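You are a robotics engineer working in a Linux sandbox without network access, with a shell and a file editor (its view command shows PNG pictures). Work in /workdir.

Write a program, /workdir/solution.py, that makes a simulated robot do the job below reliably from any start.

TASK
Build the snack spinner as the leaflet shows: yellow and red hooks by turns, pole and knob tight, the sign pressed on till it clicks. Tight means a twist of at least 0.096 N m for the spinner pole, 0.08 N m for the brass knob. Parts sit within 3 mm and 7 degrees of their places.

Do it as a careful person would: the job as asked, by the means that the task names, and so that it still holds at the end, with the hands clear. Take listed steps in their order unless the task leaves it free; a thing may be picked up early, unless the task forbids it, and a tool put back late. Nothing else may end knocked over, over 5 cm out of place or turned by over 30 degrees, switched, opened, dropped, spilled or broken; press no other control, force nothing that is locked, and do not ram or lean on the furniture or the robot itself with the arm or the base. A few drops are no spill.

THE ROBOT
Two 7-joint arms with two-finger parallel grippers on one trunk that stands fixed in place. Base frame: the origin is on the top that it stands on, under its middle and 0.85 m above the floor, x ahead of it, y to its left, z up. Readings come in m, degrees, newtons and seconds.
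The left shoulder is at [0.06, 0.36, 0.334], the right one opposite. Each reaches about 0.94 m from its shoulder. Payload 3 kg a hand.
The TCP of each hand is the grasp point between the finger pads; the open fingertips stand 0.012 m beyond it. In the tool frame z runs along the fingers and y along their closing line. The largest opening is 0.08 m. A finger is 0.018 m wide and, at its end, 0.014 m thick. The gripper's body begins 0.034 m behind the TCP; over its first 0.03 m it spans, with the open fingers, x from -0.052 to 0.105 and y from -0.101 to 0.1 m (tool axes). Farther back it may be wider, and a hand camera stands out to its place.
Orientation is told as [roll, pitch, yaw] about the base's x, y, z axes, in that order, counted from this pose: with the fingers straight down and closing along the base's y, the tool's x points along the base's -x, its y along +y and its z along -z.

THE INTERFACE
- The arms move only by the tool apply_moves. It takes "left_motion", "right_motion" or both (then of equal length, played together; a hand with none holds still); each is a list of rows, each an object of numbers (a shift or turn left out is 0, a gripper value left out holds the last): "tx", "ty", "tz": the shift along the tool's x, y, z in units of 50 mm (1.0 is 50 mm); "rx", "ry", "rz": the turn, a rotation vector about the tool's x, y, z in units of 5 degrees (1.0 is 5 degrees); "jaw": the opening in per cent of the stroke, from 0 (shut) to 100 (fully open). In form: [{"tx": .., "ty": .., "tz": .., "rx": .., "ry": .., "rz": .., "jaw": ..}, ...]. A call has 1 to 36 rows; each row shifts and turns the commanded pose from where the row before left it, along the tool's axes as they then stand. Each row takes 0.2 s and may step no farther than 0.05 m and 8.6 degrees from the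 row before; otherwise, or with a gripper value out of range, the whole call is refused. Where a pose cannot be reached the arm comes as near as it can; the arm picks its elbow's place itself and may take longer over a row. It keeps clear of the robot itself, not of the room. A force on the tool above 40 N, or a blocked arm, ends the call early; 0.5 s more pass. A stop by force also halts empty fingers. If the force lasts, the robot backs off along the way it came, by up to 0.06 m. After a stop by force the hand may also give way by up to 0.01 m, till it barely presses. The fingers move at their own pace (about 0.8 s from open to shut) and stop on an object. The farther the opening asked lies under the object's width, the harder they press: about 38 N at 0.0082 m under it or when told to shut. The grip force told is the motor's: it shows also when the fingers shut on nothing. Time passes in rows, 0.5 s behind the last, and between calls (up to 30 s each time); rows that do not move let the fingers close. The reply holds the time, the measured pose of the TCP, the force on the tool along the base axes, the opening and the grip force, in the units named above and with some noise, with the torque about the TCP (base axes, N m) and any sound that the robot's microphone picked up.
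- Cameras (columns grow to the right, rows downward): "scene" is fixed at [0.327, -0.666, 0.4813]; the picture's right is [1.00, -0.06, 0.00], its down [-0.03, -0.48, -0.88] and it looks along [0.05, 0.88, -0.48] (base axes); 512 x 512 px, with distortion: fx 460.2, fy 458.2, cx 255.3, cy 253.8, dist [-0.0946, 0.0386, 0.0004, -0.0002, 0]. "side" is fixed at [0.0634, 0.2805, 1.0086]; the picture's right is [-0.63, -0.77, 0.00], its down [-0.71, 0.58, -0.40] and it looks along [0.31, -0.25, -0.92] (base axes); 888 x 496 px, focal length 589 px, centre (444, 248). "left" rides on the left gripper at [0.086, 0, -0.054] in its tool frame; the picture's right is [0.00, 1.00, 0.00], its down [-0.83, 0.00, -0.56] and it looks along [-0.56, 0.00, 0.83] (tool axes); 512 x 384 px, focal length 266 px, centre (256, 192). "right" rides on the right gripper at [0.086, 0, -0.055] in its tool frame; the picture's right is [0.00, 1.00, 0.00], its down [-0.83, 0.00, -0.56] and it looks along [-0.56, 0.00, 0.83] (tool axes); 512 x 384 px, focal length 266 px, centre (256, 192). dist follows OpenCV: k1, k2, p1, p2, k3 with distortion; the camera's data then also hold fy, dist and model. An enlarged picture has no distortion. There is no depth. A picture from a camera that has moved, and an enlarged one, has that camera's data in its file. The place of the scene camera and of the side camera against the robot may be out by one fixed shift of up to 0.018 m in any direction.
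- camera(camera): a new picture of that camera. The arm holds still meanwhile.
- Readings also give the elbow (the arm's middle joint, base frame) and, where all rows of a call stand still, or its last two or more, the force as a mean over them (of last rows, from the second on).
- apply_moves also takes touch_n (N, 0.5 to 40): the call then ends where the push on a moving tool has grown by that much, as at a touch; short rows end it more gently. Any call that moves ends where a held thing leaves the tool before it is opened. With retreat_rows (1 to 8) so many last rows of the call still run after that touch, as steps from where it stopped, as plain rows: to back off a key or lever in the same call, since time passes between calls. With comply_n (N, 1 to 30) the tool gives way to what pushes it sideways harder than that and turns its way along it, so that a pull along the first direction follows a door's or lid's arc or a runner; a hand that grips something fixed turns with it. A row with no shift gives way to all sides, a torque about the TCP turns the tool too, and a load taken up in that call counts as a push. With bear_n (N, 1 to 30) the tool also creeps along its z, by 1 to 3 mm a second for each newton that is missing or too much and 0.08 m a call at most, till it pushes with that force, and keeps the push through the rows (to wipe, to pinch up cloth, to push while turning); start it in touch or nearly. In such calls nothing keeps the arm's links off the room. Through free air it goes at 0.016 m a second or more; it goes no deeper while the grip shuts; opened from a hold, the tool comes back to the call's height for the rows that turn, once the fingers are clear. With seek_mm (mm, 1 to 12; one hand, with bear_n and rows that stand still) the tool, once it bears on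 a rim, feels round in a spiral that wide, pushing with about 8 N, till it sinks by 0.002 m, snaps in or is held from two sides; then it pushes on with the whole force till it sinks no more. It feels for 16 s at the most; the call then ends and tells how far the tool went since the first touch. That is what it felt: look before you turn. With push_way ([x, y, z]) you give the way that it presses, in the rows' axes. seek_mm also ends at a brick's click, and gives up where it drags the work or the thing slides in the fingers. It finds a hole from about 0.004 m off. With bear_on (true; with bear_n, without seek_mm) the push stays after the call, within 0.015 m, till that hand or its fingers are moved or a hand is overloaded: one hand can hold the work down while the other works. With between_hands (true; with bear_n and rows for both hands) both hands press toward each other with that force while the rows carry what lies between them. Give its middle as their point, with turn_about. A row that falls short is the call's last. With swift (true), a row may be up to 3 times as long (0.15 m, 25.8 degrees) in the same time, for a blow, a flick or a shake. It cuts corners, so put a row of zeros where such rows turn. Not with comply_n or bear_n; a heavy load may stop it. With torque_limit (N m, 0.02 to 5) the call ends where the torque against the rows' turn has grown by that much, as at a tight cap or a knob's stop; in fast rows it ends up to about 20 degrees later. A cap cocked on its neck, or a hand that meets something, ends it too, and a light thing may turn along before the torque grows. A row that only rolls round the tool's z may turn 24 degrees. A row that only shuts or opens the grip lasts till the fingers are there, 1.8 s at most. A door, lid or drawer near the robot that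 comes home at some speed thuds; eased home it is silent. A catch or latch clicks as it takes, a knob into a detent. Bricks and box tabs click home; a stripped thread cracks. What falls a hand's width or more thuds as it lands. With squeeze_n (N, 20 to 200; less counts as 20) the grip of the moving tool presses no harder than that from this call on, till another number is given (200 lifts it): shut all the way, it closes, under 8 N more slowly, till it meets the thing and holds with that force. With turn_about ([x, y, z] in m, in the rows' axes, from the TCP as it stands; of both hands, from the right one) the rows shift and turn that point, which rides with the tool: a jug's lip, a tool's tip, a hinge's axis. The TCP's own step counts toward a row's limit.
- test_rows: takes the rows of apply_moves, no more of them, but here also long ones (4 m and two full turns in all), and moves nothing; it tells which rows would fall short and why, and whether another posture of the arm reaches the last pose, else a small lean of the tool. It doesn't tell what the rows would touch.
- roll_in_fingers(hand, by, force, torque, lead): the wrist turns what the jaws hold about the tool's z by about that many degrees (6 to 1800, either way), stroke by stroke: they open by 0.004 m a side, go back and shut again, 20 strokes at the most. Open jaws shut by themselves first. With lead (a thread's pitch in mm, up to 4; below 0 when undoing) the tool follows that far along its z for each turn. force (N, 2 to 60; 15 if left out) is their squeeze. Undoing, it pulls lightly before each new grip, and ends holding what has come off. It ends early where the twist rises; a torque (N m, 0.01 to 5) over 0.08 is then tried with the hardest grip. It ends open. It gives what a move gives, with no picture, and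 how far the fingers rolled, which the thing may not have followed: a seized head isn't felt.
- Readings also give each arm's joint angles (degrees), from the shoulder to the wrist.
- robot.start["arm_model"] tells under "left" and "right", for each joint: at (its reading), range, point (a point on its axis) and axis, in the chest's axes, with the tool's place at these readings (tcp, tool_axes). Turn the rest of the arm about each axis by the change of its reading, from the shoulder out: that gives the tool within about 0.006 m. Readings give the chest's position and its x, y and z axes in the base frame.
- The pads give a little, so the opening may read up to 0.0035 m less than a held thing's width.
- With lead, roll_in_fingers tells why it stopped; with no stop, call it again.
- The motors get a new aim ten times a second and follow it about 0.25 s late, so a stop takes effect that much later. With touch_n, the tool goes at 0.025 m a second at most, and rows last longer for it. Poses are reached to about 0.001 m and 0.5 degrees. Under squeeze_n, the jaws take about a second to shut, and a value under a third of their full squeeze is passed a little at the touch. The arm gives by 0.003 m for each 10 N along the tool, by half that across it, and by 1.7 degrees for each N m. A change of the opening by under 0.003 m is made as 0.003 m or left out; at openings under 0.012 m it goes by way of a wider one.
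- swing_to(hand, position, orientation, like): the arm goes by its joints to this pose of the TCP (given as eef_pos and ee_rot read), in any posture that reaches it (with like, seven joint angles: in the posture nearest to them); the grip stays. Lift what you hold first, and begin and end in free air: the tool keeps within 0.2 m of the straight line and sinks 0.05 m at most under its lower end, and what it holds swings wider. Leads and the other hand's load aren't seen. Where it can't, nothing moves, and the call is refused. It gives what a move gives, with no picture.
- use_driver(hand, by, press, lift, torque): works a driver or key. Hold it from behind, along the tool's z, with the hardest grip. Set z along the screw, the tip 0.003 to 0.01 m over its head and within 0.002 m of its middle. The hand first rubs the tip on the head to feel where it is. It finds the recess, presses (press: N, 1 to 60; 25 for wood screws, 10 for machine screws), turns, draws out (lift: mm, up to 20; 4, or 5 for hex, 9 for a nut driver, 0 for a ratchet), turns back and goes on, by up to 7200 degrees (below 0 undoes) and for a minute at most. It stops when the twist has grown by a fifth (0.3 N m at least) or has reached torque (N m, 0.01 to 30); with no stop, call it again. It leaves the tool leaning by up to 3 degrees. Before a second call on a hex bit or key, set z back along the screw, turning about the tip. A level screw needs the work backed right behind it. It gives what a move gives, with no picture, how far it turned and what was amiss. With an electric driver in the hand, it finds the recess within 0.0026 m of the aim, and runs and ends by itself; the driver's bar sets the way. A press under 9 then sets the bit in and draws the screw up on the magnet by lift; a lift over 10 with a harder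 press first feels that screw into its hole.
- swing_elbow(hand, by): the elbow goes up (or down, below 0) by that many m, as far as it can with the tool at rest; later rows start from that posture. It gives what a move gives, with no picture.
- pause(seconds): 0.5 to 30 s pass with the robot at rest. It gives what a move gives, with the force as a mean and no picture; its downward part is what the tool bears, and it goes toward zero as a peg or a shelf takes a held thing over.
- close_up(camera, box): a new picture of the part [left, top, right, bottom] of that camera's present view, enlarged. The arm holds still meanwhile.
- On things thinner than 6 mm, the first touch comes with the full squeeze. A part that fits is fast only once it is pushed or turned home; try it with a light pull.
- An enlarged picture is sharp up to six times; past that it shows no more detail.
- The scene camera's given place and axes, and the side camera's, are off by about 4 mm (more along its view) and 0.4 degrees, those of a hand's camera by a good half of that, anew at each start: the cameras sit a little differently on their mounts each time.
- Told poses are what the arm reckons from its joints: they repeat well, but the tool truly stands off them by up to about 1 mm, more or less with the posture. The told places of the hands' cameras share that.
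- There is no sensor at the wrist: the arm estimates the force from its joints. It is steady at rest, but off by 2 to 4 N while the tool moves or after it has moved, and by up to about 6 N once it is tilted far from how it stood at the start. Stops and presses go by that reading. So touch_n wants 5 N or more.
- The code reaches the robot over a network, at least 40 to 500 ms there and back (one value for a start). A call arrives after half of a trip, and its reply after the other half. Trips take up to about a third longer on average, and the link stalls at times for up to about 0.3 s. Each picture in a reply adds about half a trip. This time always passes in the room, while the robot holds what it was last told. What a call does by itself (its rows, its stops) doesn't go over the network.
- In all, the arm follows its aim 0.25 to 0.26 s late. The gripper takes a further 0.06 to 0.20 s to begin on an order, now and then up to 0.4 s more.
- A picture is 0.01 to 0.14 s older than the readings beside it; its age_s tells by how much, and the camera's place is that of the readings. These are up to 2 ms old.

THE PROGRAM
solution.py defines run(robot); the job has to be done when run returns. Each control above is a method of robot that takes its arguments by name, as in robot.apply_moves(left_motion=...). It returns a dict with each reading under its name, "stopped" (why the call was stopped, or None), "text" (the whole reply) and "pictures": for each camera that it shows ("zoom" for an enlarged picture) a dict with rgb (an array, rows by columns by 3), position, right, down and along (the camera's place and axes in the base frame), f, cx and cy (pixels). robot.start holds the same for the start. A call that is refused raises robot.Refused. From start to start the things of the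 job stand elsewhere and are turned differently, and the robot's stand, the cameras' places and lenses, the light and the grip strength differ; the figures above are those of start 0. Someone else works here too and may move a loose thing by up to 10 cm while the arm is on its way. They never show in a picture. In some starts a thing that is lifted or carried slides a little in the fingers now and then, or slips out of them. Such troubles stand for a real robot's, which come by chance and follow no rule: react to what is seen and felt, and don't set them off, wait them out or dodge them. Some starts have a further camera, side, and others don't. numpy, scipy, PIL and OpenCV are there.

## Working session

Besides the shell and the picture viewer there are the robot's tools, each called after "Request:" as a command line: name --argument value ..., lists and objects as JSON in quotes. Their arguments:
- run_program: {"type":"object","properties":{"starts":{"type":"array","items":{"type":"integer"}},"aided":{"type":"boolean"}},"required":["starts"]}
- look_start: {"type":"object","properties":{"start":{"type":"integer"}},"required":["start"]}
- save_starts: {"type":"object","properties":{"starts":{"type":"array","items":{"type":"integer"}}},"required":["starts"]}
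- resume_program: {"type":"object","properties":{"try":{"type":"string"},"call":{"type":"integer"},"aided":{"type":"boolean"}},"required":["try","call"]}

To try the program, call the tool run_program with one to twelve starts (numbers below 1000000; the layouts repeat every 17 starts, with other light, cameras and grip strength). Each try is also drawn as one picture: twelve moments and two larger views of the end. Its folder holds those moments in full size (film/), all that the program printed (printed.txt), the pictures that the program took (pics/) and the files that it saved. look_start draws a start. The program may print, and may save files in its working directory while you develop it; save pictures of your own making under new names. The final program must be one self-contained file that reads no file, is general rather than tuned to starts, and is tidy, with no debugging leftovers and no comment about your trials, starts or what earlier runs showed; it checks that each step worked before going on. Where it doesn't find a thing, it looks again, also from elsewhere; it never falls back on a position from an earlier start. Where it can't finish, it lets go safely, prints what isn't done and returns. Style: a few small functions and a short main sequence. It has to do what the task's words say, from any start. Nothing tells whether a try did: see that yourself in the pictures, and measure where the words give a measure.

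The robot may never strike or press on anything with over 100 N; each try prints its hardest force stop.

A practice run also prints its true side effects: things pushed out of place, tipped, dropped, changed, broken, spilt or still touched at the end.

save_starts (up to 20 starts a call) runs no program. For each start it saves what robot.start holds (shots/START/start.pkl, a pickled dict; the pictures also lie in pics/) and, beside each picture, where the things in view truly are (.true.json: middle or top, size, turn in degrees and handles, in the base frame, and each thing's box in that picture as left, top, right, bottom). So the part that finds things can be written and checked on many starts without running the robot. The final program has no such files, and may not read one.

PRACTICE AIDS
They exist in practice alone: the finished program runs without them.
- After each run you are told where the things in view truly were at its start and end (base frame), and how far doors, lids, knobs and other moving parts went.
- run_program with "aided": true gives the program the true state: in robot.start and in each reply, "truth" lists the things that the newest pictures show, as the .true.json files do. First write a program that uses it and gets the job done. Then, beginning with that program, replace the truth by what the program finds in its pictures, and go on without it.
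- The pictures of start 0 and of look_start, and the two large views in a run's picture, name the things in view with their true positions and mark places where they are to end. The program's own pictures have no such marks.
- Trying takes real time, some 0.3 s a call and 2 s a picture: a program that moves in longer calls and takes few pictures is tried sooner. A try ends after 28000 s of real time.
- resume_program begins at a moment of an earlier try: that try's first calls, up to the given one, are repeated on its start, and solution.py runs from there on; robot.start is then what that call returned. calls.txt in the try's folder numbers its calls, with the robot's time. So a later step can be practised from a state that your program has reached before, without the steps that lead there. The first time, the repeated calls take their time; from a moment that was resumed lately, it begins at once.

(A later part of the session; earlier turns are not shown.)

```bash
cd /workdir && cmp solution.py final.py && echo same_final; cmp solution.py runs/082_start330/solution.py && echo same_run; wc -l solution.py; ls runs | tail -15; grep -nE "open\(|imwrite|\.save\(|truth|pickle|np\.load" solution.py
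```

```text
same_final
same_run
1657 solution.py
081_start316
081_start317
081_start318
082_start319
082_start320
082_start321
082_start322
082_start323
082_start324
082_start325
082_start326
082_start327
082_start328
082_start329
082_start330
```

```bash
cd /workdir && ls runs/082_start319; for d in runs/082_start*; do echo "== $d"; cat $d/printed.txt; done
```

```text
calls.txt
film
film.png
pics
printed.txt
solution.py
== runs/082_start319
The spinner is built.
== runs/082_start320
The spinner is built.
== runs/082_start321
The spinner is built.
== runs/082_start322
The spinner is built.
== runs/082_start323
The spinner is built.
== runs/082_start324
Trouble at the bearing ring: something is in the way at the bearing ring.
The spinner is built.
== runs/082_start325
The spinner is built.
== runs/082_start326
The spinner is built.
== runs/082_start327
The spinner is built.
== runs/082_start328
The spinner is built.
== runs/082_start329
The spinner is built.
== runs/082_start330
The spinner is built.
```

View /workdir/runs/082_start319/film.png

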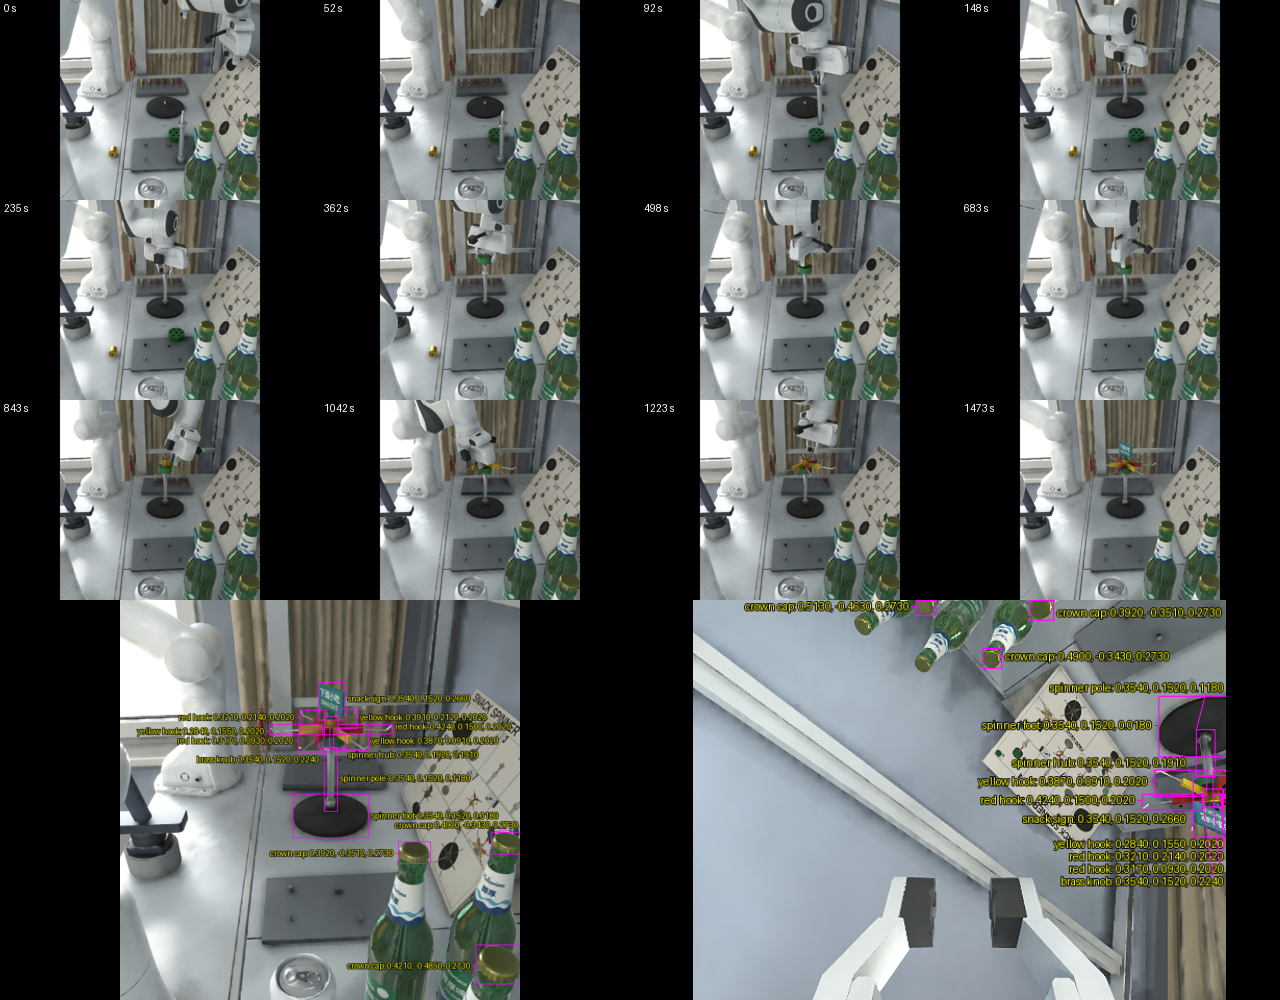

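View /workdir/runs/082_start326/film.png

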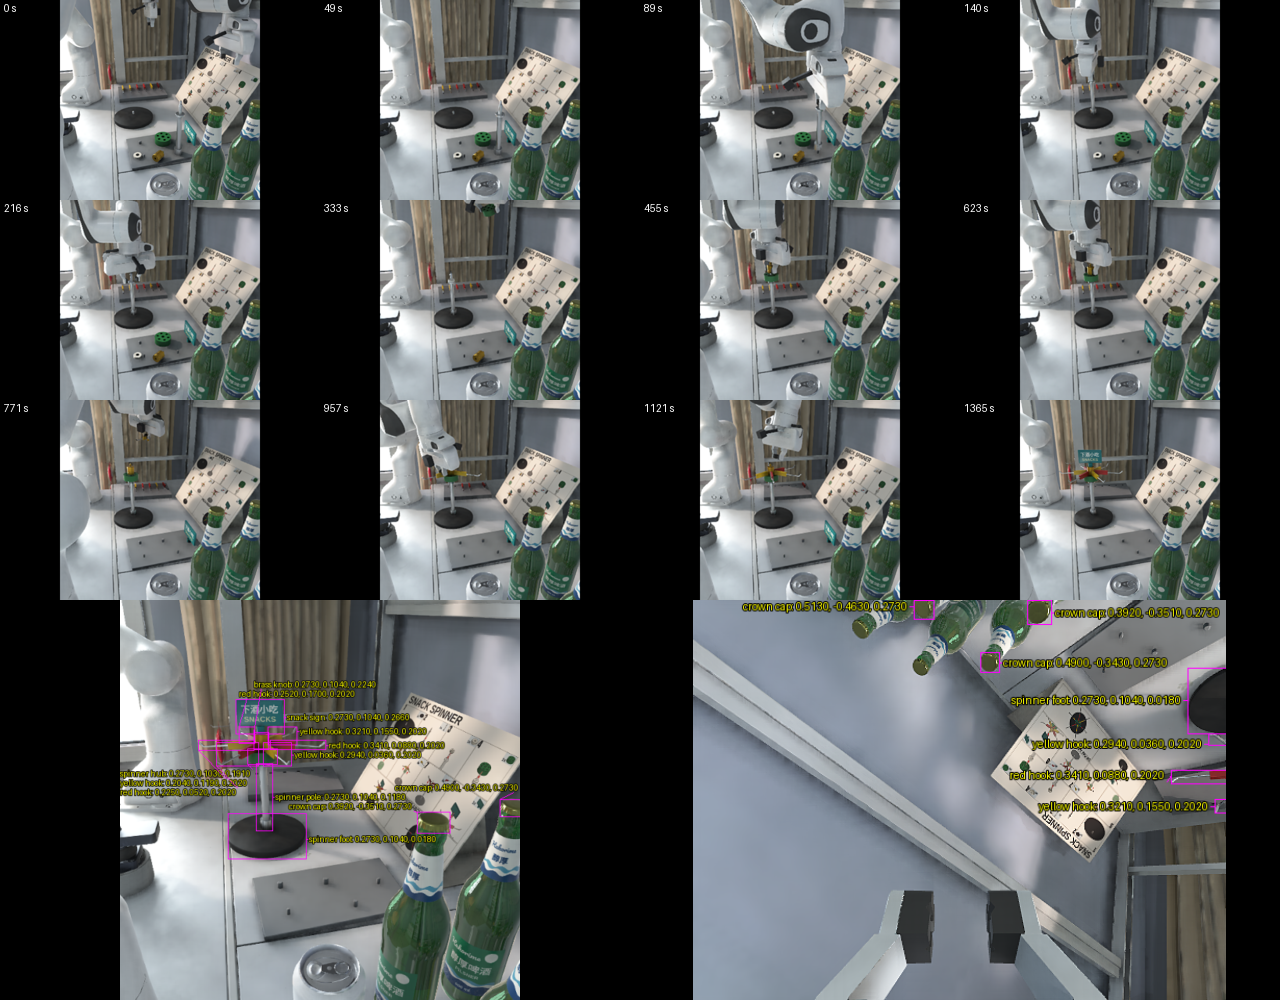

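View /workdir/runs/082_start321/film.png

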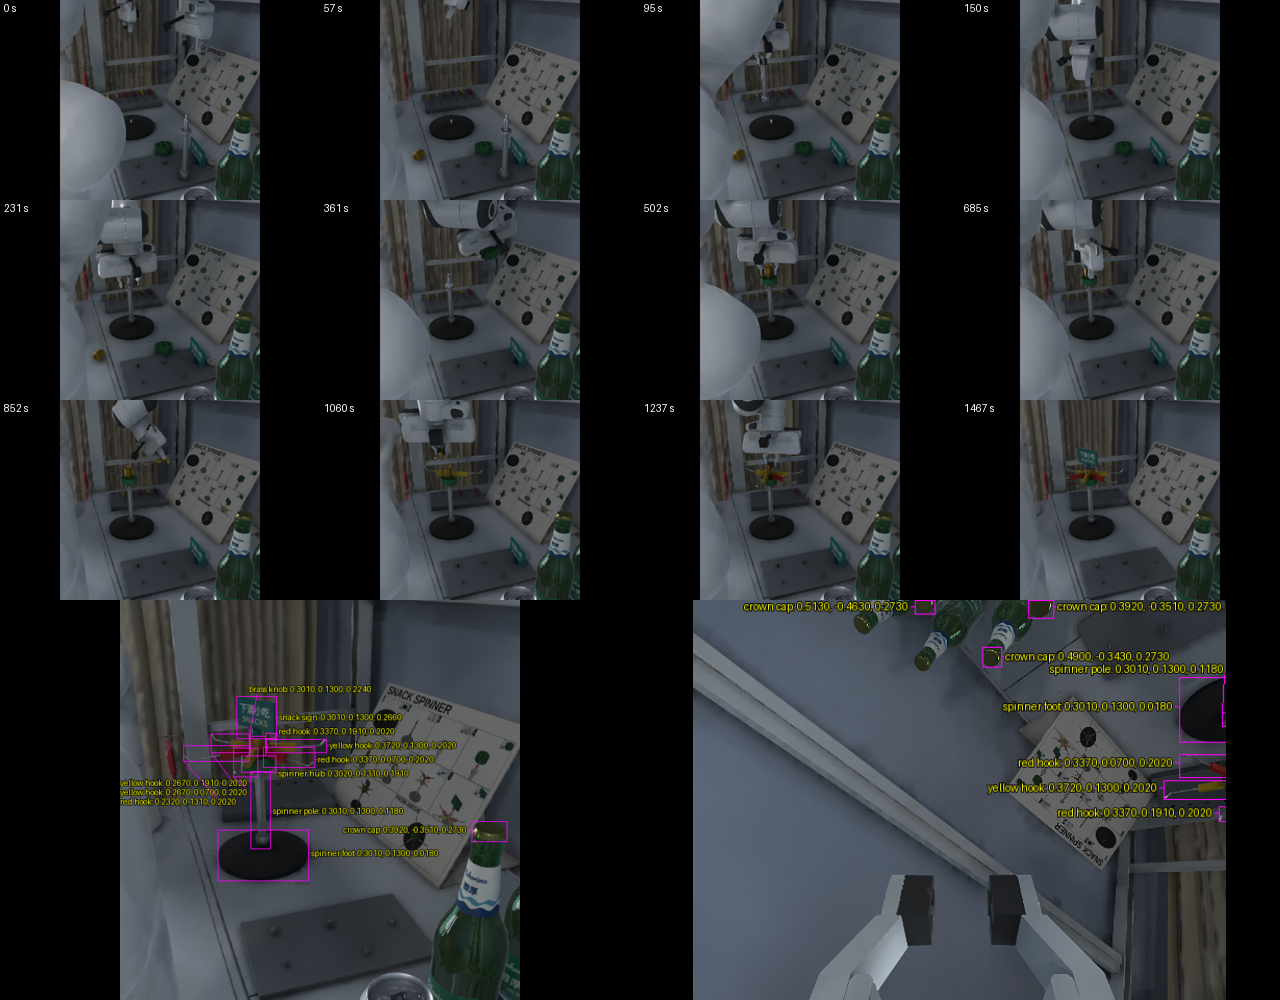

